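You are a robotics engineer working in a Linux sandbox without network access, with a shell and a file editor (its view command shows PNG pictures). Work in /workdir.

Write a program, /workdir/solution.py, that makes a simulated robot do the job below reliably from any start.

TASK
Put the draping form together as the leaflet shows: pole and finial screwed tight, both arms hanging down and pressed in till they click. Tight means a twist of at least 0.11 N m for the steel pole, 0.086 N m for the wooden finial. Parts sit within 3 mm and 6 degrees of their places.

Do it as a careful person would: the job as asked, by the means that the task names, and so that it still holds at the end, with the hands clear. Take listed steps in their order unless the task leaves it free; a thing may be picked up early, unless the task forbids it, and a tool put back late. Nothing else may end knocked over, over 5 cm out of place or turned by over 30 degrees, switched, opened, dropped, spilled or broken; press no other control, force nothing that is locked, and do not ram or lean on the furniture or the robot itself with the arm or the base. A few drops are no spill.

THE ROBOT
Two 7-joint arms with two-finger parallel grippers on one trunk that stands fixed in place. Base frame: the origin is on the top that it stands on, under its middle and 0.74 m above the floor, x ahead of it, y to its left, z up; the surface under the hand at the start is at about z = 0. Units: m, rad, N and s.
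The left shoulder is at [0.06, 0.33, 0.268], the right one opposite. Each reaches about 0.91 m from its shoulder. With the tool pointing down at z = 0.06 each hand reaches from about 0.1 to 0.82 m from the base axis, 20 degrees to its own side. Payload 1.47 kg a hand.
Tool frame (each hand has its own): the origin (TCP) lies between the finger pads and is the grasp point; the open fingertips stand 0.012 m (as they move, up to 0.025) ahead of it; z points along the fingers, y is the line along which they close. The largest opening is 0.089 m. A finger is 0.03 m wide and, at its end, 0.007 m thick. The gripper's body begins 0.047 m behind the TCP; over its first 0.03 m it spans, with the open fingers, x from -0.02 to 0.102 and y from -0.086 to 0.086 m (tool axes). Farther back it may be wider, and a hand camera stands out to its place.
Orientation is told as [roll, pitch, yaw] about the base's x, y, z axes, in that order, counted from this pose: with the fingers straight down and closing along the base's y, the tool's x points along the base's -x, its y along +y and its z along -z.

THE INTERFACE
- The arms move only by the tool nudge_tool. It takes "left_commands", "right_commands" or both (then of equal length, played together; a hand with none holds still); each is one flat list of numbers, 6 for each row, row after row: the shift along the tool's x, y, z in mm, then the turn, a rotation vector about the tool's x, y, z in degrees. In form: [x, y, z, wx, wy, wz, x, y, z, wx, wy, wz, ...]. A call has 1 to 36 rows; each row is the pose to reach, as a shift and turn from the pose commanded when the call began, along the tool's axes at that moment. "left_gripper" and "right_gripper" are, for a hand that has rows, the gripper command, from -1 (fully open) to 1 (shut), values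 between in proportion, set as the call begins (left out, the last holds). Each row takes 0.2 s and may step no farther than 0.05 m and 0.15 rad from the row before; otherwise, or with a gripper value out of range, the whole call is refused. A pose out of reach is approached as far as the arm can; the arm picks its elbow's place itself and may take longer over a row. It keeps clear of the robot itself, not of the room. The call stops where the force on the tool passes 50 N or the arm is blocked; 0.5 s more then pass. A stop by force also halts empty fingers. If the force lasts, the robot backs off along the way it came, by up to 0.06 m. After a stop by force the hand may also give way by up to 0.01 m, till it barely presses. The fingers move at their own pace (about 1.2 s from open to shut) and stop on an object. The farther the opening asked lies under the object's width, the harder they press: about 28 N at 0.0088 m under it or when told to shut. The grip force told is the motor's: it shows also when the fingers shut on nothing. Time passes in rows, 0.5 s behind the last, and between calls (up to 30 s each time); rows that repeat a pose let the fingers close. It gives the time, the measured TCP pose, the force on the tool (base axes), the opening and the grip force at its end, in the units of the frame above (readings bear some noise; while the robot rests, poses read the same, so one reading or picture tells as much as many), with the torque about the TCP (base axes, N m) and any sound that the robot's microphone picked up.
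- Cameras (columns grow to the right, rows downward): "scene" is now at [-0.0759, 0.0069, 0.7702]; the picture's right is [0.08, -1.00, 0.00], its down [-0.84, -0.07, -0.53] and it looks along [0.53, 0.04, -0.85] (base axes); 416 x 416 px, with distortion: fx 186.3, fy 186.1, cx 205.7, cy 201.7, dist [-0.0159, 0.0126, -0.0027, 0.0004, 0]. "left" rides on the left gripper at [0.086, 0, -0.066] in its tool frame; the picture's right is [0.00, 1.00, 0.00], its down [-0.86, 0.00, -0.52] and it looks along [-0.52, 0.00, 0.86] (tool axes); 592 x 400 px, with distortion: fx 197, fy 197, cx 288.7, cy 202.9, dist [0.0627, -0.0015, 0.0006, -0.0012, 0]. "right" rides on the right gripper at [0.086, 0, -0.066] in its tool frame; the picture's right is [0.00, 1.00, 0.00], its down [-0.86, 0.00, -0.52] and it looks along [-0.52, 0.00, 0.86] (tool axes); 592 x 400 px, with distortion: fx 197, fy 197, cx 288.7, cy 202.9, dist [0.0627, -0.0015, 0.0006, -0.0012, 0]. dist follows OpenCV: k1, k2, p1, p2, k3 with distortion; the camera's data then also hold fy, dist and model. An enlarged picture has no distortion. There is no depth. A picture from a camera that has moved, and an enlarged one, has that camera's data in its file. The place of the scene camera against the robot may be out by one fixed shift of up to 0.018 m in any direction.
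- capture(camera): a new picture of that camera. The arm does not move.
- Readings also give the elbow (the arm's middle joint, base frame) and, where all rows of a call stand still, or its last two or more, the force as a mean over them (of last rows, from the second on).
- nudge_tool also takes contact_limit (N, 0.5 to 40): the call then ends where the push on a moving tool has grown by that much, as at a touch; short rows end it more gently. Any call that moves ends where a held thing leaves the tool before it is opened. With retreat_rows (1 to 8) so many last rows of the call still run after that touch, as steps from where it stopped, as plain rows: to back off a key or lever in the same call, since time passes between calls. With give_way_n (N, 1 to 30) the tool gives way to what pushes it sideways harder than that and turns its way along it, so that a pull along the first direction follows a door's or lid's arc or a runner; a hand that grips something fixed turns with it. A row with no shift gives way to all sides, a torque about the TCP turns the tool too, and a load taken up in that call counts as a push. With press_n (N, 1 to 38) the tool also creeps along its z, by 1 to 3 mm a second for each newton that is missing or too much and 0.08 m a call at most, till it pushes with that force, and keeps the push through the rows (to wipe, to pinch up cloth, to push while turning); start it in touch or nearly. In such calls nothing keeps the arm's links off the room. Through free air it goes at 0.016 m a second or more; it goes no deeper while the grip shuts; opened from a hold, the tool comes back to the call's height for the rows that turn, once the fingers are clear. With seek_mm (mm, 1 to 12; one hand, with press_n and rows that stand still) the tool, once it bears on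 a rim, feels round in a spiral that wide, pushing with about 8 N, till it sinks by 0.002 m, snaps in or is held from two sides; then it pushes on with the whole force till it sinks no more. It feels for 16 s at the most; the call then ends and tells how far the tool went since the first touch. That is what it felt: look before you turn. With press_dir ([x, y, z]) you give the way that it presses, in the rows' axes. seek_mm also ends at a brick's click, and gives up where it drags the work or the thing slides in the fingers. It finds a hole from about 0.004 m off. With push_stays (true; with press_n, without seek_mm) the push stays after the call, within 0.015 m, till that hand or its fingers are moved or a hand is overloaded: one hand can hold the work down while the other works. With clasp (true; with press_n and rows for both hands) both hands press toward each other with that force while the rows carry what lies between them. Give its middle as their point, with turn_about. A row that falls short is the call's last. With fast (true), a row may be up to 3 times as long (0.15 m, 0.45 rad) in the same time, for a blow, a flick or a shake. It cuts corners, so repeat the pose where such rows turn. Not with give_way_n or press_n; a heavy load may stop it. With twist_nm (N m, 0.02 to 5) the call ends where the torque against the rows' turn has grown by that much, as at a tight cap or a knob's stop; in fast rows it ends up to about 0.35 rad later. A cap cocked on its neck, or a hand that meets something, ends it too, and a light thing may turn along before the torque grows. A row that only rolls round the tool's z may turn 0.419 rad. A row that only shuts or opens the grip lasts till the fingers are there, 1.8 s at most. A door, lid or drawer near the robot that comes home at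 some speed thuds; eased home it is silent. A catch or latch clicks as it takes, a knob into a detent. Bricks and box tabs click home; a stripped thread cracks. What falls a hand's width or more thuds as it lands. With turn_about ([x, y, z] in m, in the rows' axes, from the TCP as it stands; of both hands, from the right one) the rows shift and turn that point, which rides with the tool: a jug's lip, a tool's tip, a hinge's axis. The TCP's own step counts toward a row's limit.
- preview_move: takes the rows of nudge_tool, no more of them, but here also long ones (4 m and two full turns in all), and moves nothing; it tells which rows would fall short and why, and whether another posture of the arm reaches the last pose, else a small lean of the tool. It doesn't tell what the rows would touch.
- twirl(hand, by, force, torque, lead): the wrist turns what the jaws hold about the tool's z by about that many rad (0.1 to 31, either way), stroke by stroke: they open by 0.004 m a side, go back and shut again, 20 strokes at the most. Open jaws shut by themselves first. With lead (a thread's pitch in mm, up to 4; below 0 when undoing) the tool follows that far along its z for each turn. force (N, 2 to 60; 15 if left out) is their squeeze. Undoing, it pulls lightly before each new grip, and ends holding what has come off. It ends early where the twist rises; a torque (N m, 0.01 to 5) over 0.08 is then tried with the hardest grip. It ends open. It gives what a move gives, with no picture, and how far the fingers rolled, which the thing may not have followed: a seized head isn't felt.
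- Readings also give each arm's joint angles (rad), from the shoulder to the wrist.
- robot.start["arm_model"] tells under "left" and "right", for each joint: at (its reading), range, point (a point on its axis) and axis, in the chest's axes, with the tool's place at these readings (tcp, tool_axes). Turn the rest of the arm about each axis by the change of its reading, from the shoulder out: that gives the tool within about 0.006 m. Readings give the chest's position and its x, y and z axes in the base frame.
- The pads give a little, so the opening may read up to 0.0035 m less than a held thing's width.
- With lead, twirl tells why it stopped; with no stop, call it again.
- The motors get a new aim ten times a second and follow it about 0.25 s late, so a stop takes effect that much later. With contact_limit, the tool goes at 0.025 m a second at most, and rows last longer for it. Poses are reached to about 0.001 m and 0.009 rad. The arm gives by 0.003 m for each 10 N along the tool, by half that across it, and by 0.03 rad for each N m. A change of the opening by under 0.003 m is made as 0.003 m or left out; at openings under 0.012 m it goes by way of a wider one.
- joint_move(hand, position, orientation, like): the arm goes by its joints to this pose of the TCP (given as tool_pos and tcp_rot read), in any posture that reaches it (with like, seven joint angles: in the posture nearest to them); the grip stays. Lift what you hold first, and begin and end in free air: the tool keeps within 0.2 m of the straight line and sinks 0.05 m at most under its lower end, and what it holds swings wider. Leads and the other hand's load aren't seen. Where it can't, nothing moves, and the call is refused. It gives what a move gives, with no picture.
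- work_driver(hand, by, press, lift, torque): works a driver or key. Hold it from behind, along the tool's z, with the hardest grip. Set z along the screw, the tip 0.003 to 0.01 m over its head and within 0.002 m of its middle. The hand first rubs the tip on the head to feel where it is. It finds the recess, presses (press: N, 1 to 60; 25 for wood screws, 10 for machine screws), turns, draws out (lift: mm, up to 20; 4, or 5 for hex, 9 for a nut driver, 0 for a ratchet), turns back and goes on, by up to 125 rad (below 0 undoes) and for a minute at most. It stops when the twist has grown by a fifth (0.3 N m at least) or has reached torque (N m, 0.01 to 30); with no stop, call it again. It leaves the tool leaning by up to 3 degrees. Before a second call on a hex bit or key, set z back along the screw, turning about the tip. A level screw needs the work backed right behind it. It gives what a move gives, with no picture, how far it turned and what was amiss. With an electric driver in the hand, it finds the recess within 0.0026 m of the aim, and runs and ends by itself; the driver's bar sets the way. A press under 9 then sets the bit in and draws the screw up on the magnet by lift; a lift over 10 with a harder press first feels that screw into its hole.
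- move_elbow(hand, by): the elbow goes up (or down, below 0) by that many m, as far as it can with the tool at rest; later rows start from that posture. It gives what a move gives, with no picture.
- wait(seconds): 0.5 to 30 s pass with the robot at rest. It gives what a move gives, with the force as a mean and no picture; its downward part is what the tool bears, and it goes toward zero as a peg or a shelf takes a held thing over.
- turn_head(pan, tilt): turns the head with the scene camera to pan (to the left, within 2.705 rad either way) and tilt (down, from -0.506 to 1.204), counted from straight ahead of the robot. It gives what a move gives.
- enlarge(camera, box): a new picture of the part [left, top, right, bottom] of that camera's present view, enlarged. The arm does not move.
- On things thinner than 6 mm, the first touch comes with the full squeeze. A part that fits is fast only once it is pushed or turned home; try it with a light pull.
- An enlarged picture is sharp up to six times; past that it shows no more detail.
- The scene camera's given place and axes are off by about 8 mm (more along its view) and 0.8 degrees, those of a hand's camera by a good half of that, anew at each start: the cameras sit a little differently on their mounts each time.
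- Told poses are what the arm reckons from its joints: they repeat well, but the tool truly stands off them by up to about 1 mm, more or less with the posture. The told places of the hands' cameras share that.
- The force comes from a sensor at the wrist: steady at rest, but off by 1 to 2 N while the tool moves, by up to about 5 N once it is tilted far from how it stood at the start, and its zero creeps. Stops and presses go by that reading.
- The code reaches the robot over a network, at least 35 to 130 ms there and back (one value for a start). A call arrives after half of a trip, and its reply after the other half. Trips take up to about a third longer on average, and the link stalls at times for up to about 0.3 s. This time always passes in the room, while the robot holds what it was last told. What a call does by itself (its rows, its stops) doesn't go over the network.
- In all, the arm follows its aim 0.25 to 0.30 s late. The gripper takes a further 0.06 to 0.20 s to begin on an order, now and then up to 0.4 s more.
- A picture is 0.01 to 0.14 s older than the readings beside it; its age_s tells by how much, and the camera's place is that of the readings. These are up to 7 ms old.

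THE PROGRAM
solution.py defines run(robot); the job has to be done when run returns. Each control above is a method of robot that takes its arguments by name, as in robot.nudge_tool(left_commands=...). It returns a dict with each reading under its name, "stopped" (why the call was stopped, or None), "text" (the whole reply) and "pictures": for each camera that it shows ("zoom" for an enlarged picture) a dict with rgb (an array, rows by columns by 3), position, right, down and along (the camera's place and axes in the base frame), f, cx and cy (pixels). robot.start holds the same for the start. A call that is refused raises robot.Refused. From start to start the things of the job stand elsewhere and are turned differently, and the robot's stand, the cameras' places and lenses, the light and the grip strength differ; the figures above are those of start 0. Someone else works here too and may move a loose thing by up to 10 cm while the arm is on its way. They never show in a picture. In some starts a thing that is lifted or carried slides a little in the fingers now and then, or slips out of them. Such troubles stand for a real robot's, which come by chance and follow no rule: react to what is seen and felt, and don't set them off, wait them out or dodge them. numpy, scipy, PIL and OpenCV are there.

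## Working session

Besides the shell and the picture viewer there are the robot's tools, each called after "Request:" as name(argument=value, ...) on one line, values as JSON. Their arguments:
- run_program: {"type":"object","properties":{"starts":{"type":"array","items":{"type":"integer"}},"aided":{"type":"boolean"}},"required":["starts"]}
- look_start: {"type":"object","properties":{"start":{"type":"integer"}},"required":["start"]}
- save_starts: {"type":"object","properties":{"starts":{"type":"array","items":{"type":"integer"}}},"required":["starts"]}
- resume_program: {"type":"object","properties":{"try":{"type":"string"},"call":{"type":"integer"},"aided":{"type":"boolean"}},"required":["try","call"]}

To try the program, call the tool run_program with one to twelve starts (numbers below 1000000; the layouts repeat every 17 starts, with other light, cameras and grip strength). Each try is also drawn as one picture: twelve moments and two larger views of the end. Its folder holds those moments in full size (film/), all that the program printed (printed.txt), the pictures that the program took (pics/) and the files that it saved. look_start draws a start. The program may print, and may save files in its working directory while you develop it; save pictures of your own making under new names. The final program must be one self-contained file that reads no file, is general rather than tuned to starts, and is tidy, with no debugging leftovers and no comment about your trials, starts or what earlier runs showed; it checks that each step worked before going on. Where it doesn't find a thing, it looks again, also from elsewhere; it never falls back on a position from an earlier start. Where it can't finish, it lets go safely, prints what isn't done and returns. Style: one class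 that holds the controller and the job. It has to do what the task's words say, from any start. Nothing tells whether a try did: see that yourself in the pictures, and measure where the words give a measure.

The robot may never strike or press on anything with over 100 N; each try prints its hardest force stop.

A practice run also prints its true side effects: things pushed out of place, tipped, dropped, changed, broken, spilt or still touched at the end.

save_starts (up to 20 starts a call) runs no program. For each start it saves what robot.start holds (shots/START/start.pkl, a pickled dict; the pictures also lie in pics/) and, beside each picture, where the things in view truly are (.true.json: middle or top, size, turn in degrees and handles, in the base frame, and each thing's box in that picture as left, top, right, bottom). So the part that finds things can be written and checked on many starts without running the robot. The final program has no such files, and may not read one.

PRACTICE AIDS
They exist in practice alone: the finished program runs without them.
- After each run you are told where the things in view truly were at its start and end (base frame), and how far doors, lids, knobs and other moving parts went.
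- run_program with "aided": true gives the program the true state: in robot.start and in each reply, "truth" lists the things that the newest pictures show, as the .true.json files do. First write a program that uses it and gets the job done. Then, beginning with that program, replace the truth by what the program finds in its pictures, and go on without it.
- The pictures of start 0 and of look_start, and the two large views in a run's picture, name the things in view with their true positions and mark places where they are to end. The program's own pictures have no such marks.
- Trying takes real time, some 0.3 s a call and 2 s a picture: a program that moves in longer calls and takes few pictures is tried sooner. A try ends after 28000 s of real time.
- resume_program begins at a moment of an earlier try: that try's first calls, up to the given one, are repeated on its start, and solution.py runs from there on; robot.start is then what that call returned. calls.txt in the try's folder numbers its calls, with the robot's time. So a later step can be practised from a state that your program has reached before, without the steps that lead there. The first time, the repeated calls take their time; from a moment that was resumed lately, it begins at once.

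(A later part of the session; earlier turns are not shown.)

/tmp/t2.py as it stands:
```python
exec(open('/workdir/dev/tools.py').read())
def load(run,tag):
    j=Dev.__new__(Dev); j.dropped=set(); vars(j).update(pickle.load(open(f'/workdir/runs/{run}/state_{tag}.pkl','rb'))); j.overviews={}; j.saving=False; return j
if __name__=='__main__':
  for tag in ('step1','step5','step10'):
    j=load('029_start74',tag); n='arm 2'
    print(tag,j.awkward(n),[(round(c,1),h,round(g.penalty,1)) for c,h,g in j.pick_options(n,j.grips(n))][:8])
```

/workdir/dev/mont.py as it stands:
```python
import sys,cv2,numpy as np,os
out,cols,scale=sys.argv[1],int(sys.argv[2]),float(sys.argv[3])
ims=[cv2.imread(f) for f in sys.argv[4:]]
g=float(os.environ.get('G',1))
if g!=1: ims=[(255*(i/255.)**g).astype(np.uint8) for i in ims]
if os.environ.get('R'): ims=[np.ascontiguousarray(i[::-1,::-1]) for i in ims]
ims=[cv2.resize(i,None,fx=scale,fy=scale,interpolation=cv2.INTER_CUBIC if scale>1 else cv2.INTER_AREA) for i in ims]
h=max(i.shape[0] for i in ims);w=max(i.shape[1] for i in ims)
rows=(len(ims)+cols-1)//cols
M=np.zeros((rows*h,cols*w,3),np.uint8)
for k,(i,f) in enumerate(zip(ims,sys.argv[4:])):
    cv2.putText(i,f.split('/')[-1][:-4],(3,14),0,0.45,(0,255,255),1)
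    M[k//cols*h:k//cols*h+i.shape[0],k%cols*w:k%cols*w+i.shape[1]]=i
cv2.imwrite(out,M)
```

```bash
cd /workdir; ls runs/062_start125/pics | grep png | tail -150 | tr '\n' ' '; sed -n '290,420p' runs/062_start125/calls.txt | tr '\n' ';'; cat dev/off.py; ls runs/062_start125
```

```text
280_zoom.png 284_zoom.png 293_zoom.png 294_zoom.png 300_zoom.png 306_zoom.png 309_scene.png 310_zoom.png 311_zoom.png 312_zoom.png 313_zoom.png 314_zoom.png 315_zoom.png 316_scene.png 317_zoom.png 318_zoom.png 319_zoom.png 320_zoom.png 321_zoom.png 322_zoom.png 325_zoom.png 328_zoom.png 335_zoom.png 338_zoom.png 343_zoom.png 346_zoom.png 351_zoom.png 352_zoom.png 354_zoom.png 355_zoom.png 378_zoom.png 381_scene.png 382_zoom.png 383_zoom.png 384_zoom.png 385_zoom.png 386_zoom.png 387_zoom.png 388_scene.png 389_zoom.png 390_zoom.png 391_zoom.png 392_zoom.png 393_zoom.png 394_zoom.png 402_zoom.png 431_scene.png 432_zoom.png 433_zoom.png 434_zoom.png 435_zoom.png 436_zoom.png 437_zoom.png 443_zoom.png 468_scene.png 469_zoom.png 470_zoom.png 471_zoom.png 472_zoom.png 473_zoom.png 474_zoom.png 480_zoom.png 507_scene.png 508_zoom.png 509_zoom.png 510_zoom.png 511_zoom.png 512_zoom.png 513_zoom.png 519_zoom.png 545_scene.png 546_zoom.png 547_zoom.png 548_zoom.png 549_zoom.png 550_zoom.png 551_zoom.png 558_zoom.png 584_scene.png 585_zoom.png 586_zoom.png 587_zoom.png 588_zoom.png 589_zoom.png 590_zoom.png 596_zoom.png 623_scene.png 624_zoom.png 625_zoom.png 626_zoom.png 627_zoom.png 628_zoom.png 629_zoom.png 635_zoom.png 664_scene.png 665_zoom.png 666_zoom.png 667_zoom.png 668_zoom.png 669_zoom.png 670_zoom.png 676_zoom.png 700_scene.png 701_zoom.png 702_zoom.png 703_zoom.png 704_zoom.png 705_zoom.png 706_zoom.png 712_zoom.png 736_scene.png 737_zoom.png 738_zoom.png 739_zoom.png 740_zoom.png 741_zoom.png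 742_zoom.png 749_zoom.png 772_scene.png 773_zoom.png 774_zoom.png 775_zoom.png 776_zoom.png 777_zoom.png 778_zoom.png 784_zoom.png 809_scene.png 810_zoom.png 811_zoom.png 812_zoom.png 813_zoom.png 814_zoom.png 815_zoom.png 822_zoom.png 847_scene.png 848_zoom.png 849_zoom.png 850_zoom.png 851_zoom.png 852_zoom.png 853_zoom.png 859_zoom.png 882_scene.png 883_zoom.png 884_zoom.png 885_zoom.png 886_zoom.png 887_zoom.png 888_zoom.png 894_zoom.png 290 422.6 s nudge_tool;291 422.7 s enlarge;292 424.5 s nudge_tool;293 426.7 s joint_move;294 428.8 s joint_move;295 430.3 s joint_move;296 431.7 s joint_move;297 432.8 s nudge_tool;298 432.9 s enlarge;299 434.4 s nudge_tool;300 434.6 s enlarge;301 435.6 s nudge_tool;302 437.6 s nudge_tool;303 439.1 s nudge_tool;304 441.6 s nudge_tool;305 441.7 s enlarge;306 444.3 s joint_move;307 445.3 s nudge_tool;308 445.5 s enlarge;309 446.6 s nudge_tool;310 447.7 s nudge_tool;311 448.7 s nudge_tool;312 449.8 s nudge_tool;313 449.9 s enlarge;314 450.1 s enlarge;315 451.8 s nudge_tool;316 451.9 s enlarge;317 452.1 s enlarge;318 453.4 s nudge_tool;319 454.4 s nudge_tool;320 456.7 s nudge_tool;321 461.3 s nudge_tool;322 478.0 s twirl;323 481.9 s nudge_tool;324 491.1 s twirl;325 494.9 s nudge_tool;326 504.4 s twirl;327 508.3 s nudge_tool;328 518.1 s twirl;329 522.4 s nudge_tool;330 539.7 s twirl;331 543.5 s nudge_tool;332 556.7 s twirl;333 558.2 s nudge_tool;334 560.4 s nudge_tool;335 562.2 s nudge_tool;336 562.3 s enlarge;337 564.9 s joint_move;338 567.2 s joint_move;339 567.4 s capture;340 567.5 s enlarge;341 567.6 s enlarge;342 567.8 s enlarge;343 567.9 s enlarge;344 568.0 s enlarge;345 568.2 s enlarge;346 568.5 s capture;347 568.6 s enlarge;348 568.8 s enlarge;349 568.9 s enlarge;350 569.0 s enlarge;351 569.2 s enlarge;352 569.3 s enlarge;353 571.2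 s nudge_tool;354 574.6 s joint_move;355 577.1 s joint_move;356 578.5 s joint_move;357 579.9 s joint_move;358 581.8 s joint_move;359 583.3 s nudge_tool;360 583.4 s enlarge;361 585.5 s nudge_tool;362 586.6 s nudge_tool;363 587.7 s nudge_tool;364 588.7 s nudge_tool;365 590.2 s nudge_tool;366 591.3 s nudge_tool;367 592.3 s nudge_tool;368 593.4 s nudge_tool;369 594.5 s nudge_tool;370 595.5 s nudge_tool;371 596.6 s nudge_tool;372 597.7 s nudge_tool;373 598.7 s nudge_tool;374 599.8 s nudge_tool;375 600.9 s nudge_tool;376 601.9 s nudge_tool;377 603.0 s nudge_tool;378 604.1 s nudge_tool;379 605.1 s nudge_tool;380 606.2 s nudge_tool;381 607.5 s nudge_tool;382 608.9 s nudge_tool;383 610.2 s joint_move;384 611.4 s joint_move;385 613.3 s joint_move;386 614.8 s joint_move;387 617.0 s joint_move;388 617.2 s capture;389 617.3 s enlarge;390 617.4 s enlarge;391 617.5 s enlarge;392 617.7 s enlarge;393 617.8 s enlarge;394 618.0 s enlarge;395 620.1 s nudge_tool;396 623.1 s joint_move;397 624.6 s joint_move;398 626.9 s joint_move;399 628.3 s nudge_tool;400 628.5 s enlarge;401 630.4 s nudge_tool;402 631.5 s nudge_tool;403 632.9 s nudge_tool;404 634.0 s nudge_tool;405 635.0 s nudge_tool;406 636.1 s nudge_tool;407 637.2 s nudge_tool;408 638.2 s nudge_tool;409 639.3 s nudge_tool;410 640.4 s nudge_tool;411 641.5 s nudge_tool;412 642.5 s nudge_tool;413 643.6 s nudge_tool;414 644.7 s nudge_tool;415 645.7 s nudge_tool;416 646.8 s nudge_tool;417 647.9 s nudge_tool;418 648.9 s nudge_tool;419 650.2 s nudge_tool;420 651.6 s nudge_tool;exec(open('/tmp/t2.py').read().split("if __name__")[0])
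import json,glob,os
j=load('051_start109','step3'); j.quiet=True; j.things={}; j.held=dict(left=None,right=None); j.mounts={k:np.eye(4) for k in j.mounts}; j.dropped=set()
def pic(run,n,cam,opening=.089,kind='zoom'):
    b=f'/workdir/runs/{run}/pics/{int(n):03d}_{kind}'
    p=json.load(open(b+'.json')); p['rgb']=cv2.imread(b+'.png')[:,:,::-1].copy()
    v=j.view_of(cam,p); v.balls=[np.array([(0,0,-5.)]),np.array([.01])]; v.tools={h:shift(0,0,-5) for h in HANDS}
    v.openings[cam]=opening
    return v
def listing(run,a,b):
    for f in sorted(glob.glob(f'/workdir/runs/{run}/pics/*_zoom.json'),key=lambda f:int(os.path.basename(f).split('_')[0])):
        n=int(os.path.basename(f).split('_')[0]); p=json.load(open(f))
        if a<=n<=b: print(n,p['position'],np.round(p['along'],2),p['f'],p['cx'],p['cy'])
def handpic(run,n,cam,opening=.089):
    v=pic(run,n,cam,opening); v.tools[cam]=v.told@inverse(HAND_CAMERA); return v
def cal(run,cam,ns,xy):
    V=[handpic(run,n,cam) for n in ns]; g=j.guess('foot',shift(*xy,0),(8,8,.2,0,0,0)); j.fit(V,[g],(40,30,20,14,8,4,2.5),camera=cam)
    print('cal',cam,round(g.score,2),g.pose[:3,3],j.mounts[cam][:3,3]/MM,rotation_vector(j.mounts[cam])/DEG)
calls.txt
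film
film.png
pics
printed.txt
solution.py
```

```bash
cd /workdir; cat src/40_handling.py
```

```text
    # ---- Taking and setting down ----

    def holder(self, name):
        return next((hand for hand in HANDS if self.held[hand] and self.held[hand][0] == name), None)

    def park(self, hand, avoid=None):
        """Takes a hand up to its own side, clear of any balls to avoid; a load is kept as level as it is."""
        spots = np.array([(.2, .56, .5), (.27, .5, .5), (.33, .42, .52), (.3, .33, .56), (.05, .64, .5), (-.12, .6, .5)])
        spots[:, 1] *= np.sign(self.arms[hand].points[0, 1])
        situation = self.situation(hand)
        if avoid is not None:
            situation.other = np.vstack([situation.other[0], avoid[0]]), np.r_[situation.other[1], avoid[1] + 0.01]
        if (np.linalg.norm(self.tool(hand)[:3, 3] - spots, axis=1).min() > 0.01
                or self.room(situation, self.joints(hand)[None])[0] < -0.005):
            attitude = shift(-self.tool(hand)[:3, 3]) @ self.tool(hand) if self.held[hand] else FINGERS_DOWN
            tracks = [[shift(spot) @ turn(Z * angle) @ attitude] for spot in spots for angle in AROUND[::3]]
            index = self.go_to_best(hand, tracks, [situation], np.repeat(np.arange(len(spots)), 8))
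            if index is None and avoid is not None:
                self.park(hand)

    def descents(self, hand, tools, top, touching, **changes):
        """Tracks that come straight down to these tool poses from a height, and their situations."""
        heights = np.linspace(top, 0, int(top / 0.05) + 2)
        close = self.situation(hand, touching=(*touching, 'table'), **changes)
        return (np.array([[shift(0, 0, height) @ tool for height in heights] for tool in tools]),
                [self.situation(hand, **changes)] + [close] * (len(heights) - 1))

    def pick_plan(self, hand, name, grip, **changes):
        tracks, situations = self.descents(hand, self.things[name] @ grip.tools, self.lift(name), [name],
                                           opening=grip.width + PLAY, load=None, **changes)
        return (np.concatenate([tracks] + [move @ tracks[:, -1:] for move in grip.moves], axis=1),
                situations + situations[-1:] * len(grip.moves))

    def lift(self, name):
        """How far a thing has to be lifted to come free; a cage that has fallen round the pole has to clear its tip."""
        round_pole = name == 'cage' and np.linalg.norm((self.things[name] - self.things['foot'])[:2, 3]) < 0.065
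        return 0.25 if round_pole else 0.075

    def pick_options(self, name, grips, **changes):
        """The hands and grips that can take a thing, each with its cost, the cheapest first."""
        options = [(grip.penalty + self.rate(hand, *self.pick_plan(hand, name, grip, other=None, **changes))[1].min(),
                    hand, grip) for hand in HANDS for grip in grips]
        return sorted((option for option in options if np.isfinite(option[0])), key=lambda option: option[0])

    def seat(self, name):
        """Where a part of the stack belongs."""
        base, height, _ = SEATS[name]
        return self.things[base] @ shift(0, 0, height)

    def seat_plan(self, hand, name, hold, turns=AROUND, **changes):
        """Tracks that lower a part, held at the pose hold in the tool frame, onto its seat."""
        tools = [self.seat(name) @ turn(Z * angle) @ inverse(hold) for angle in turns]
        top = SEATS[name][2] + (0.09 if name == 'cage' else 0.035)
        return self.descents(hand, tools, top, self.form, load=(name, hold), things={name: None}, **changes)

    def choose_grip(self, name, grips, onward):
        """The hand and the grip that can best take a thing and go on by the plan that onward makes for them, or None."""
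        best, choice = np.inf, None
        for cost, hand, grip in self.pick_options(name, grips)[:24]:
            if cost < best - 0.5:
                plan = onward(hand, inverse(grip.tools[0]), opening=grip.width + PLAY, other=None)
                cost += self.rate(hand, *plan)[1].min()
                self.note('  option', name, hand, cost)
                if cost < best:
                    best, choice = cost, (hand, grip)
        return choice

    def bed(self, name, height=None):
        """A pose for grips that goes with a loose thing, but not with a roll or spin that makes no difference."""
        pose = self.things[name] @ LIMB if name.startswith('arm') else self.things[name]
        if height is None and abs(pose[2, 2]) > 0.9:
            return shift(pose[:3, 3]) if name == 'torso' else pose
        height = height or (TIPPING[name][0] if name in TIPPING else -0.075)
        return shift(place(pose, height * Z)) @ turn(Z * bearing(pose[:3, 2]))

    def straddle(self, hand, name, grip):
        """Puts the open fingers round a thing, after a last look at it."""
        self.set_opening(hand, grip.width + PLAY)
        index = self.approach(hand, *self.pick_plan(hand, name, grip))
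        if index is None:
            raise Setback(f'the {name} is out of reach')
        views, grasp = [], inverse(self.bed(name)) @ self.things[name] @ grip.tools[index]
        for height in (0.075, 0.035):
            self.glide(hand, shift(0, 0, height) @ self.bed(name) @ grasp, rest=1)
            views.append(self.zoom(hand, place(self.things[name], self.kind(name).points), 0.014))
            if not self.refit(name, views):
                raise Setback(f'the {name} is not where it was')
        goal = self.bed(name) @ grasp
        self.glide(hand, shift(0, 0, 0.03) @ goal)
        self.glide(hand, goal, step=0.005, rest=1, contact_limit=5)
        if self.tool(hand)[2, 3] > goal[2, 3] + 0.002:
            self.shunned[hand].append(self.joints(hand))
            raise Setback(f'the fingers were held up on their way to the {name}')
        self.steer(hand, (0, 0, 0), goal[:3, 3], 0.8 * MM)

    def clasp(self, hand, name, pose, width, excess=0.0055):
        """Shuts the fingers on a thing of about this width, which then is the hand's load."""
        self.set_opening(hand, 0)
        self.note('closed', name, self.opening(hand), self.now[hand + '_finger_force'], self.force(hand))
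        if not -0.0055 < self.opening(hand) - width < excess:
            raise Setback(f'the fingers did not close on the {name} as they should')
        self.held[hand], self.girths[hand] = (name, inverse(self.tool(hand)) @ pose), self.opening(hand)

    def take(self, hand, name, grip):
        lift = self.lift(name)
        self.straddle(hand, name, grip)
        self.clasp(hand, name, self.things[name], grip.width)
        self.things[name] = None
        self.slide(hand, lift * Z, step=0.01, rest=1)
        self.look_at_load(hand, self.misreadings(hand) if name.startswith('arm') else [])

    def refit(self, name, views):
        """Corrects a thing's pose by close pictures; tells whether they show it there.

        They may show it a little too large or too small, as the camera's distance is the least well known."""
        spread = {'finial': (5, 5, 1, 3, 3, 8), 'pole': (5, 5, 1, 0, 0, 2)}.get(
            name, (5, 5, .2, 0, 0, 4 * (self.kind(name).period > 0)))
        pose = self.things[name]
        guess = self.loose_guess(name, pose) if name.startswith('arm') else self.guess(name, pose, spread)
        guess = self.polish(views, guess)
        self.note('close look', name, guess.score, guess.worst, guess.count, (guess.pose - self.things[name])[:3, 3] / MM)
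        pose = guess.pose
        if guess.worst <= 0.42:
            guess.spread[2] = 4 * MM
            self.fit(views, [guess])
            self.note('freer look', name, guess.score, guess.worst, guess.count, (guess.pose - pose)[:3, 3] / MM)
        found = guess.worst > 0.42 and np.linalg.norm((guess.pose - pose)[:3, 3]) < 0.008
        if found:
            self.things[name] = pose
        return found

    def load_pose(self, hand):
        return self.tool(hand) @ self.held[hand][1]

    def load_guess(self, hand, hold=None):
        """A guess for a load; it is free in the ways in which it can shift between the pads."""
        name, hold = self.held[hand][0], self.held[hand][1] if hold is None else hold
        if name.startswith('arm'):
            along = place(inverse(hold @ LIMB), (0, 0, .012))[2]
            return self.guess(name, hold, (1.5, 1, 1.5, 1.5, 1.5, 5), hand=hand, pivot=hold @ LIMB @ shift(0, 0, along))
        if name == 'finial':
            return self.guess(name, hold, (1.5, .5, 1.5, 5, 2, 0), hand=hand,
                              pivot=frame(place(hold, .023 * Z), hold[:3, 2], Y))
        return self.guess(name, hold, (2, .7, 2, .5, 2, .5), hand=hand, pivot=shift(0, 0, .012))

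    def slips(self, hand, slides, swings):
        """Guesses for a load that has slid down by these ways and swung between the pads by these angles."""
        name, hold = self.held[hand]
        pivot, down = self.load_guess(hand).pivot, unit(-self.tool(hand)[2, :3] * (1, 0, 1))
        axis, swivels = Y @ pivot[:3, :3], (0, -12, 12) if name == 'finial' else [0]
        return [self.load_guess(hand, shift(down * slide) @ pivot @ turn(axis * swing * DEG) @ turn(X * swivel * DEG)
                                @ inverse(pivot) @ hold) for slide in slides for swing in swings for swivel in swivels]

    def misreadings(self, hand):
        """Guesses for an arm that the jaws have drawn to their middle, whichever way round and up it really lay."""
        limb = self.held[hand][1] @ LIMB
        limb = frame(limb[:3, 3] * (1, 0, 1), limb[:3, 2] * (1, 0, 1), limb[:3, 1])
        guesses = [self.load_guess(hand, limb @ end @ turn(Z * roll) @ inverse(LIMB))
                   for end in (np.eye(4), shift(0, 0, -.153) @ turn(X * np.pi)) for roll in AROUND[::2]]
        for guess in guesses[1:]:
            guess.credit = 0.75
        return guesses

    def look_at_load(self, hand, rivals=()):
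        """Measures how the load sits in the fingers, where it may have slid or swung; gives the picture."""
        name = self.held[hand][0]
        kind = self.kind(name)
        view = self.zoom(hand, place(self.load_pose(hand), kind.points), 0.014)
        load = self.best_fit([view], [*self.slips(hand, (0, .004), [0]), *rivals])
        if load.score < (0.8 if name == 'finial' else 0.6):
            wide = self.zoom(hand, place(self.load_pose(hand), kind.points), 0.014 + 0.5 * kind.radius)
            rival = self.best_fit([wide], self.slips(hand, (0, .008), range(-48, 49, 8 if kind.radius > 0.04 else 16)))
            self.fit([self.zoom(hand, place(self.tool(hand) @ rival.pose, kind.points), 0.014)], [rival])
            load = rival if rival.score > load.score + 0.08 else load
        self.note('load', name, load.score, load.count, (load.pose - self.held[hand][1])[:3, 3] / MM, rotation_vector(load.pose @ inverse(self.held[hand][1])) / DEG)
        if load.score < 0.3:
            raise Setback(f'the {name} cannot be seen in the fingers')
        self.held[hand] = name, load.pose
        return view

    def form_guess(self, spread):
        """All that is put together so far, as one thing to be fitted."""
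        return self.joint_guess({name: self.things[name] for name in self.form}, spread)

    def move_form(self, foot):
        change = foot @ inverse(self.things['foot'])
        self.things.update({name: change @ self.things[name] for name in self.form})

    def form_points(self):
        return np.concatenate([place(self.things[name], self.kind(name).points) for name in self.form])

    def look_at_form(self, hand):
        form = self.form_guess((4, 4, .2, 0, 0, 0))
        self.fit([self.zoom(hand, self.form_points())], [form], (30, 20, 14, 8, 4, 2.5))
        self.note('form', form.score, form.count, (form.pose - self.things['foot'])[:3, 3] / MM)
        if form.score < 0.4:
            raise Setback('the form is not where it was')
        self.move_form(form.pose)

    def line_up(self, hand, views):
        """Measures the load and what it goes on in the same pictures."""
        name = self.held[hand][0]
        on_torso = 'torso' in self.form
        load = self.load_guess(hand)
        base = self.upper_guess((1, 1, .5, 1, 1, 3)) if on_torso else self.form_guess((1.5, 1.5, .3, 0, 0, 0))
        self.fit(views[:1], [base], (30, 20, 14, 8))
        self.fit(views, [load, base], (20, 14, 8, 4, 2.5))
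        self.note('line up', name, load.score, load.count, (load.pose - self.held[hand][1])[:3, 3] / MM, base.score, base.count, (base.pose - self.things[base.names[0]])[:3, 3] / MM)
        if min(base.score, load.score) < 0.3:
            raise Setback(f'the {name} cannot be lined up with the form')
        self.held[hand] = name, load.pose
        (self.move_upper if on_torso else self.move_form)(base.pose)

    def gap(self, hand):
        """How high the load is over its seat."""
        return self.load_pose(hand)[2, 3] - self.seat(self.held[hand][0])[2, 3]

    def mouth(self, hand):
        """The point of the load that meets the pole or the stud first, in the load's own frame."""
        return Z * (0.062 if self.held[hand][0] == 'cage' else 0)

    def upright(self, hand, spot):
        """The tool's pose that has the load standing upright at a spot."""
        return frame(spot, Z, self.load_pose(hand)[:3, 1]) @ inverse(self.held[hand][1])

    def hover(self, hand, height, aside=np.zeros(3)):
        """Brings the load upright over its seat, at this height."""
        name, hold = self.held[hand]
        target = place(self.seat(name), height * Z) + aside
        self.glide(hand, self.upright(hand, target), step=0.01, rest=1)
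        self.steer(hand, place(hold, self.mouth(hand)), target + self.mouth(hand))

    def lower(self, hand, height, aside):
        """Lowers the load along its seat's axis to this height over the seat; tells whether it was held up."""
        name, mouth = self.held[hand][0], self.mouth(hand)
        way = place(self.seat(name), mouth + height * Z) + aside - place(self.load_pose(hand), mouth)
        way[:2] *= 0.7
        stopped = self.slide(hand, way, step=0.003, rest=2, contact_limit=7)['stopped']
        return bool(stopped) or self.gap(hand) > height + 0.0015

    def feel_down(self, hand, low, play):
        """Lowers the load to within the play of a height. It eases away from what presses on it sideways,
        and where it is held up it sees whether the load has slid in the fingers, and tries a little to each side."""
        unloaded, aside, centre, misses, looked = self.force(hand), np.zeros(3), np.zeros(3), 0, False
        phase, deepest = self.random.uniform(0, 2 * np.pi), self.gap(hand)
        for _ in range(30):
            height = max(self.gap(hand) - 0.02, low)
            held_up = self.lower(hand, height, aside)
            push = (self.force(hand) - unloaded) * (1, 1, 0)
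            self.note('lowered', self.held[hand][0], held_up, self.gap(hand) / MM, self.force(hand) - unloaded, aside[:2] / MM, (self.load_pose(hand) - self.seat(self.held[hand][0]))[:2, 3] / MM)
            if held_up and not looked and 0 < self.gap(hand) - low - play < 0.004:
                self.look_at_load(hand)
                looked = True
            if self.gap(hand) < low + play and (held_up or height == low):
                return
            if self.gap(hand) < deepest - 0.004:
                deepest, centre, misses = self.gap(hand), aside, 0
            if np.linalg.norm(push) > 1.5:
                aside = np.clip(aside + unit(push) * (0.3 + 0.15 * np.linalg.norm(push)) * MM, -5 * MM, 5 * MM)
            elif held_up and misses < 6:
                aside, misses = centre + 2.2 * MM * heading(phase + AROUND[[0, 12, 4, 16, 8, 20]][misses]), misses + 1
                self.slide(hand, 2 * MM * Z)
                self.hover(hand, self.gap(hand), aside)
            elif held_up:
                break
        raise Setback(f'the {self.held[hand][0]} did not go down on to its seat')

    def let_go(self, hand, rise):
        name = self.held[hand][0]
        self.things[name], self.held[hand] = self.load_pose(hand), None
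        self.set_opening(hand, self.opening(hand) + PLAY + 0.002)
        self.slide(hand, rise * Z, rest=1)

    def resting(self, name, pose, spot):
        """The thing turned as in this pose, lying on the table with its middle over a spot."""
        kind = self.kind(name)
        return shift(*(spot[:2] - place(pose, kind.middle)[:2]), -place(pose, kind.points)[:, 2].min()) @ pose

    def fallen(self, name, pose):
        """Where to look first for a thing that was lost at this pose."""
        kind = self.kind(name)
        rest = max(kind.rests, key=lambda rest: rest[2, :3] @ pose[2, :3])
        return self.resting(name, turn(Z * (bearing(pose[:3, 0]) - bearing(rest[:3, 0]))) @ rest, place(pose, kind.middle))

    def free_spots(self, name, start, count=6):
        """Places on the table with much room round them, also once the form stands; the nearer to the start the better."""
        spots = np.array([(x, y, 0.02) for x in np.arange(.18, .62, .03) for y in np.arange(-.42, .43, .03)])
        scenery = self.scenery({name: None, 'outline': self.things['foot']})
        tall = self.distances(spots + 0.12 * Z, scenery)[:, scenery.names != 'table'].min(axis=1)
        low = self.distances(spots, scenery)[:, scenery.names != 'table'].min(axis=1)
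        bases = np.min([np.linalg.norm((spots - arm.points[0])[:, :2], axis=1) for arm in self.arms.values()], axis=0)
        ways = np.linalg.norm((spots - start)[:, :2], axis=1)
        merit = np.minimum(low, 0.12) + np.minimum(tall, 0.16) + np.minimum(bases, 0.3) - 0.1 * ways
        merit -= 0.5 * np.maximum(np.linalg.norm(spots - self.things['foot'][:3, 3], axis=1) - 0.27, 0)
        merit[(low < 0.045) | (ways < 0.06) | ~self.on_table(spots, 0.14)] = -np.inf
        chosen = []
        while len(chosen) < count and np.isfinite(merit.max()):
            chosen.append(spots[merit.argmax()])
            merit[np.linalg.norm(spots - chosen[-1], axis=1) < 0.09] = -np.inf
        return chosen

    @staticmethod
    def above_table(tool, width):
        """Whether the corners of the pads stay off the table."""
        corners = [(x, y * (width / 2 + 0.007), fingertip_reach(width)) for x in (-.015, .015) for y in (-1, 1)]
        return place(tool, corners)[:, 2].min() > 1.4 * MM

    def landing_plan(self, hand, name, hold, rests, spots, **changes):
        """Tracks that set a load down on one of the spots, in one of the attitudes of rests."""
        if not self.kind(name).period:
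            hold = frame(hold[:3, 3], hold[:3, 2], Y)
        rests = [rest for rest in rests
                 if self.above_table(self.resting(name, rest, Z) @ inverse(hold), changes['opening'])]
        tools = [self.resting(name, turn(Z * angle) @ rest, spot) @ inverse(hold)
                 for rest in rests for spot in spots for angle in AROUND[::2]]
        tracks, situations = self.descents(hand, tools, 0.06, [], load=(name, hold), things={name: None}, **changes)
        return tracks.reshape(-1, len(situations), 4, 4), situations

    def put_down(self, hand, rests):
        """Sets the load down on a free spot, in one of the attitudes of rests; the more upright the better."""
        name, hold = self.held[hand]
        tracks, situations = self.landing_plan(hand, name, hold, rests, self.free_spots(name, self.load_pose(hand)[:3, 3]),
                                               opening=self.opening(hand) + PLAY)
        index = self.approach(hand, tracks, situations, 4 * np.arccos(np.clip(tracks[:, -1, 2] @ hold[:, 2], -1, 1)))
        if index is None:
            raise Setback(f'no place was found for the {name}')
        self.glide(hand, shift(0, 0, 0.02) @ tracks[index][-1], rest=1)
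        self.land(hand)

    def land(self, hand):
        """Lowers a load that hangs just over the table till it rests, and lets it go."""
        name = self.held[hand][0]
        kind = self.kind(name)
        self.look_at_load(hand)
        if self.load_pose(hand)[2, 2] > 0.9:
            self.glide(hand, self.upright(hand, self.load_pose(hand)[:3, 3]), rest=1)
        self.slide(hand, -Z * (place(self.load_pose(hand), kind.points)[:, 2].min() + 0.5 * MM),
                   step=0.003, rest=1, contact_limit=4)
        self.note('set down', name, place(self.load_pose(hand), kind.points)[:, 2].min() / MM, self.force(hand), self.load_pose(hand)[:3, 2])
        self.let_go(hand, 0.06)
        if not self.refit(name, [self.zoom(hand, place(self.things[name], kind.points), 0.014)]):
            self.inspect(name)

    def unload(self, hand):
        """Lowers a load whose seat in the fingers is in doubt till it touches the table, and lets it go there."""
        name = self.held[hand][0]
        tools = [shift(*spot[:2], fingertip_reach(0) + 0.002) @ turn(Z * angle) @ FINGERS_DOWN
                 for spot in self.free_spots(name, self.tool(hand)[:3, 3]) for angle in AROUND[::2]]
        tracks, situations = self.descents(hand, tools, 2 * self.kind(name).radius + 0.02, [], load=None)
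        index = self.approach(hand, tracks, situations)
        if index is None:
            raise Setback(f'no place was found for the {name}')
        self.glide(hand, tools[index], step=0.005, contact_limit=4)
        self.note('unloaded', name, self.tool(hand)[:3, 3], self.force(hand))
        self.let_go(hand, 0.075)
        self.things[name] = self.fallen(name, self.things[name])
        self.dropped.add(name)

    def relocate(self, name, grips, rests):
        """Moves a thing to a free spot, into one of the attitudes of rests; tells whether any of the grips allowed that."""
        spots = self.free_spots(name, self.things[name][:3, 3])
        lying = self.resting(name, self.things[name], Z)
        choice = self.choose_grip(
            name, [grip for grip in grips if self.above_table(lying @ grip.tools[0], grip.width)],
            lambda hand, hold, **changes: self.landing_plan(hand, name, hold, rests, spots, **changes))
        if choice is not None:
            self.take(choice[0], name, choice[1])
            self.put_down(choice[0], rests)
        return choice is not None

    def side_grips(self, name, leans, change=0, where=None, moves=()):
        """Grips across a part that lies on its side, for a hand that then tips it up by the change, in degrees."""
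        pose, (height, width, depth) = self.things[name], where or TIPPING[name]
        ends_low = abs(change - angle_between(pose[:3, 2], Z) / DEG) > 15
        grips = []
        for lean in leans:
            aside = np.clip((abs(lean) - abs(lean - change) * ends_low) / 50, -1, 1) * 0.006
            penalty = abs(lean - change / 2 * (name == 'finial')) / 30
            grips += [grip(0, width, depth, side * (lean + 1e-3), offset, [np.pi * (side < 0)],
                           penalty + 150 * abs(offset - aside), at=inverse(pose) @ self.bed(name, height), moves=moves)
                      for side in (1, -1) for offset in (aside, -0.01, 0.01)]
        return grips

    def way_out(self, name, length):
        """The shift of this length that best takes a part into the open; a round one on its side has to roll."""
        pose = self.things[name]
        axis = (pose @ LIMB if name.startswith('arm') else pose)[:3, 2]
        angles = AROUND if abs(axis[2]) > 0.9 or name == 'torso' else bearing(axis) + AROUND[[6, 18]]
        ways = length * np.array([heading(angle) for angle in angles])
        points = place(pose, self.kind(name).samples) + (ways[:, None] * np.array([.25, .5, 1])[:, None])[:, :, None]
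        rooms = np.min([self.distances(points, self.scenery({name: None}))[..., :-1].min(axis=-1)]
                       + [np.linalg.norm((points - arm.points[0])[..., :2], axis=-1) / 2 - 0.05
                          for arm in self.arms.values()], axis=0)
        return ways[np.log(np.clip(rooms + 0.015, 0.001, 0.14)).sum(axis=(1, 2)).argmax()]

    def rake_out(self, name):
        """Straddles a part above its middle, clear of what lies beside it, and rakes it across the table into the open."""
        way = self.way_out(name, 0.07 if name == 'torso' else 0.04)
        straddling = (.095, .077, -.008) if name == 'torso' else (*TIPPING[name][:2], -.0035)
        for _, hand, grip in self.pick_options(name, self.side_grips(name, [0], where=straddling, moves=[shift(way)]))[:1]:
            self.straddle(hand, name, grip)
            self.slide(hand, way, step=0.005, rest=3, contact_limit=10 if name == 'torso' else 5)
            self.slide(hand, 0.075 * Z, rest=1)
            self.things[name] = shift(0.8 * way) @ self.things[name]
            self.inspect(name)
            return True
        return self.draw_out(name)

    def draw_out(self, name):
        """Sets the shut fingertips on a low part that they cannot get round, and draws it some way into the open."""
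        points, way = place(self.things[name], self.kind(name).points), self.way_out(name, 0.028)
        middle = self.bed(name)[:3, 3] if name.startswith('arm') else place(self.things[name], self.kind(name).middle)
        tools = grip(0.008, 0, 0, turns=bearing(way) + AROUND[::12], at=shift(middle)).tools
        for hand in sorted(HANDS, key=lambda hand: np.linalg.norm(self.arms[hand].points[0] - middle)):
            if points[:, 2].max() < 0.045 and self.held[hand] is None:
                self.set_opening(hand, 0)
                index = self.approach(hand, *self.descents(hand, tools, 0.08, [name, *THINGS]))
                if index is not None:
                    self.glide(hand, shift(0, 0, 0.03) @ tools[index], rest=1)
                    self.slide(hand, -0.039 * Z, step=0.003, contact_limit=3)
                    self.note('touch', self.tool(hand)[2, 3] - fingertip_reach(0), middle, self.force(hand))
                    self.slide(hand, way, step=0.002, press_n=5)
                    self.note('drawn', self.tool(hand)[2, 3] - fingertip_reach(0), self.force(hand))
                    self.slide(hand, 0.075 * Z, rest=1)
                    self.things[name] = shift(0.6 * way) @ self.things[name]
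                    self.inspect(name)
                    return True
        return False

    def raise_torso(self):
        """Swings the lying torso up by its neck, its base resting on the table; tells whether that could be done."""
        lying, grips = self.things['torso'], []
        hinge = unit(np.cross(lying[:3, 2], Z)) * angle_between(lying[:3, 2], Z)
        for end in (0.04, 0.12, 0.2):
            poses = [self.resting('torso', turn(share * hinge) @ lying, place(lying, Z * (0.13 + share * (end - 0.13))))
                     for share in np.linspace(0, 1, 9)[1:]]
            moves = [pose @ inverse(lying) for pose in poses + [shift(0, 0, 0.015) @ poses[-1]]]
            grips += self.side_grips('torso', range(15, 80, 15), 90, moves=moves)
        for _, hand, grip in self.pick_options('torso', grips)[:1]:
            self.straddle(hand, 'torso', grip)
            self.clasp(hand, 'torso', self.things['torso'], grip.width)
            self.things['torso'], start = None, self.aims[hand]
            for move in grip.moves:
                self.glide(hand, move @ start, step=0.01)
                self.note('raising', self.force(hand), self.opening(hand))
            self.rest(hand)
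            self.land(hand)
            return True
        return False

    def turn_over(self, name):
        """Picks up a disc that lies upside down and passes it to the other hand, which sets it down the right way up.

        Tells whether a hand could get at it."""
        picking, taking = TURNOVERS[name]
        for _, giver, _ in self.pick_options(name, [picking])[:1]:
            self.take(giver, name, picking)
            hold = self.held[giver][1]
            self.held[giver] = name, frame(hold[:3, 3], hold[:3, 2], Y)
            self.hand_over(giver, taking)
            self.put_down(OTHER[giver], tipped(0))
            return True
        return False

    def stand_up(self, name):
        """Tips a part that lies on its side upright, in as many regrasps as that takes; tells whether it stands."""
        tilts = [angle_between(rest[:3, 2], Z) / DEG for rest in self.kind(name).rests]
        for _ in range(6):
            tilt = angle_between(self.things[name][:3, 2], Z) / DEG
            self.note('tilt', name, tilt)
            if tilt < 15 or name not in TIPPING:
                break
            if name == 'torso':
                if not (self.raise_torso() or self.rake_out(name)):
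                    break
                continue
            if tilt > 165 and name in TURNOVERS:
                if not (self.turn_over(name) or self.draw_out(name)):
                    break
                continue
            goal, now = max(other for other in tilts if other < tilt - 15), min(tilts, key=lambda other: abs(other - tilt))
            if not (self.relocate(name, self.side_grips(name, range(0, 61, 10), tilt - goal),
                                  tipped(goal, -goal)[:1 + (goal > 0)])
                    or self.relocate(name, self.side_grips(name, range(-45, 46, 15)), tipped(now, -now))
                    or self.rake_out(name)):
                break
        return self.things[name][2, 2] > 0.96
```

```bash
cd /workdir; P=runs/062_start125/pics; python3 dev/mont.py /tmp/a.png 4 0.6 $P/346_zoom.png $P/351_zoom.png $P/352_zoom.png $P/354_zoom.png $P/355_zoom.png $P/378_zoom.png $P/402_zoom.png $P/443_zoom.png $P/480_zoom.png $P/519_zoom.png $P/558_zoom.png $P/894_zoom.png; python3 - <<'E'
from PIL import Image
print(Image.open('/tmp/a.png').size)
E
```

```text
(1420, 717)
```

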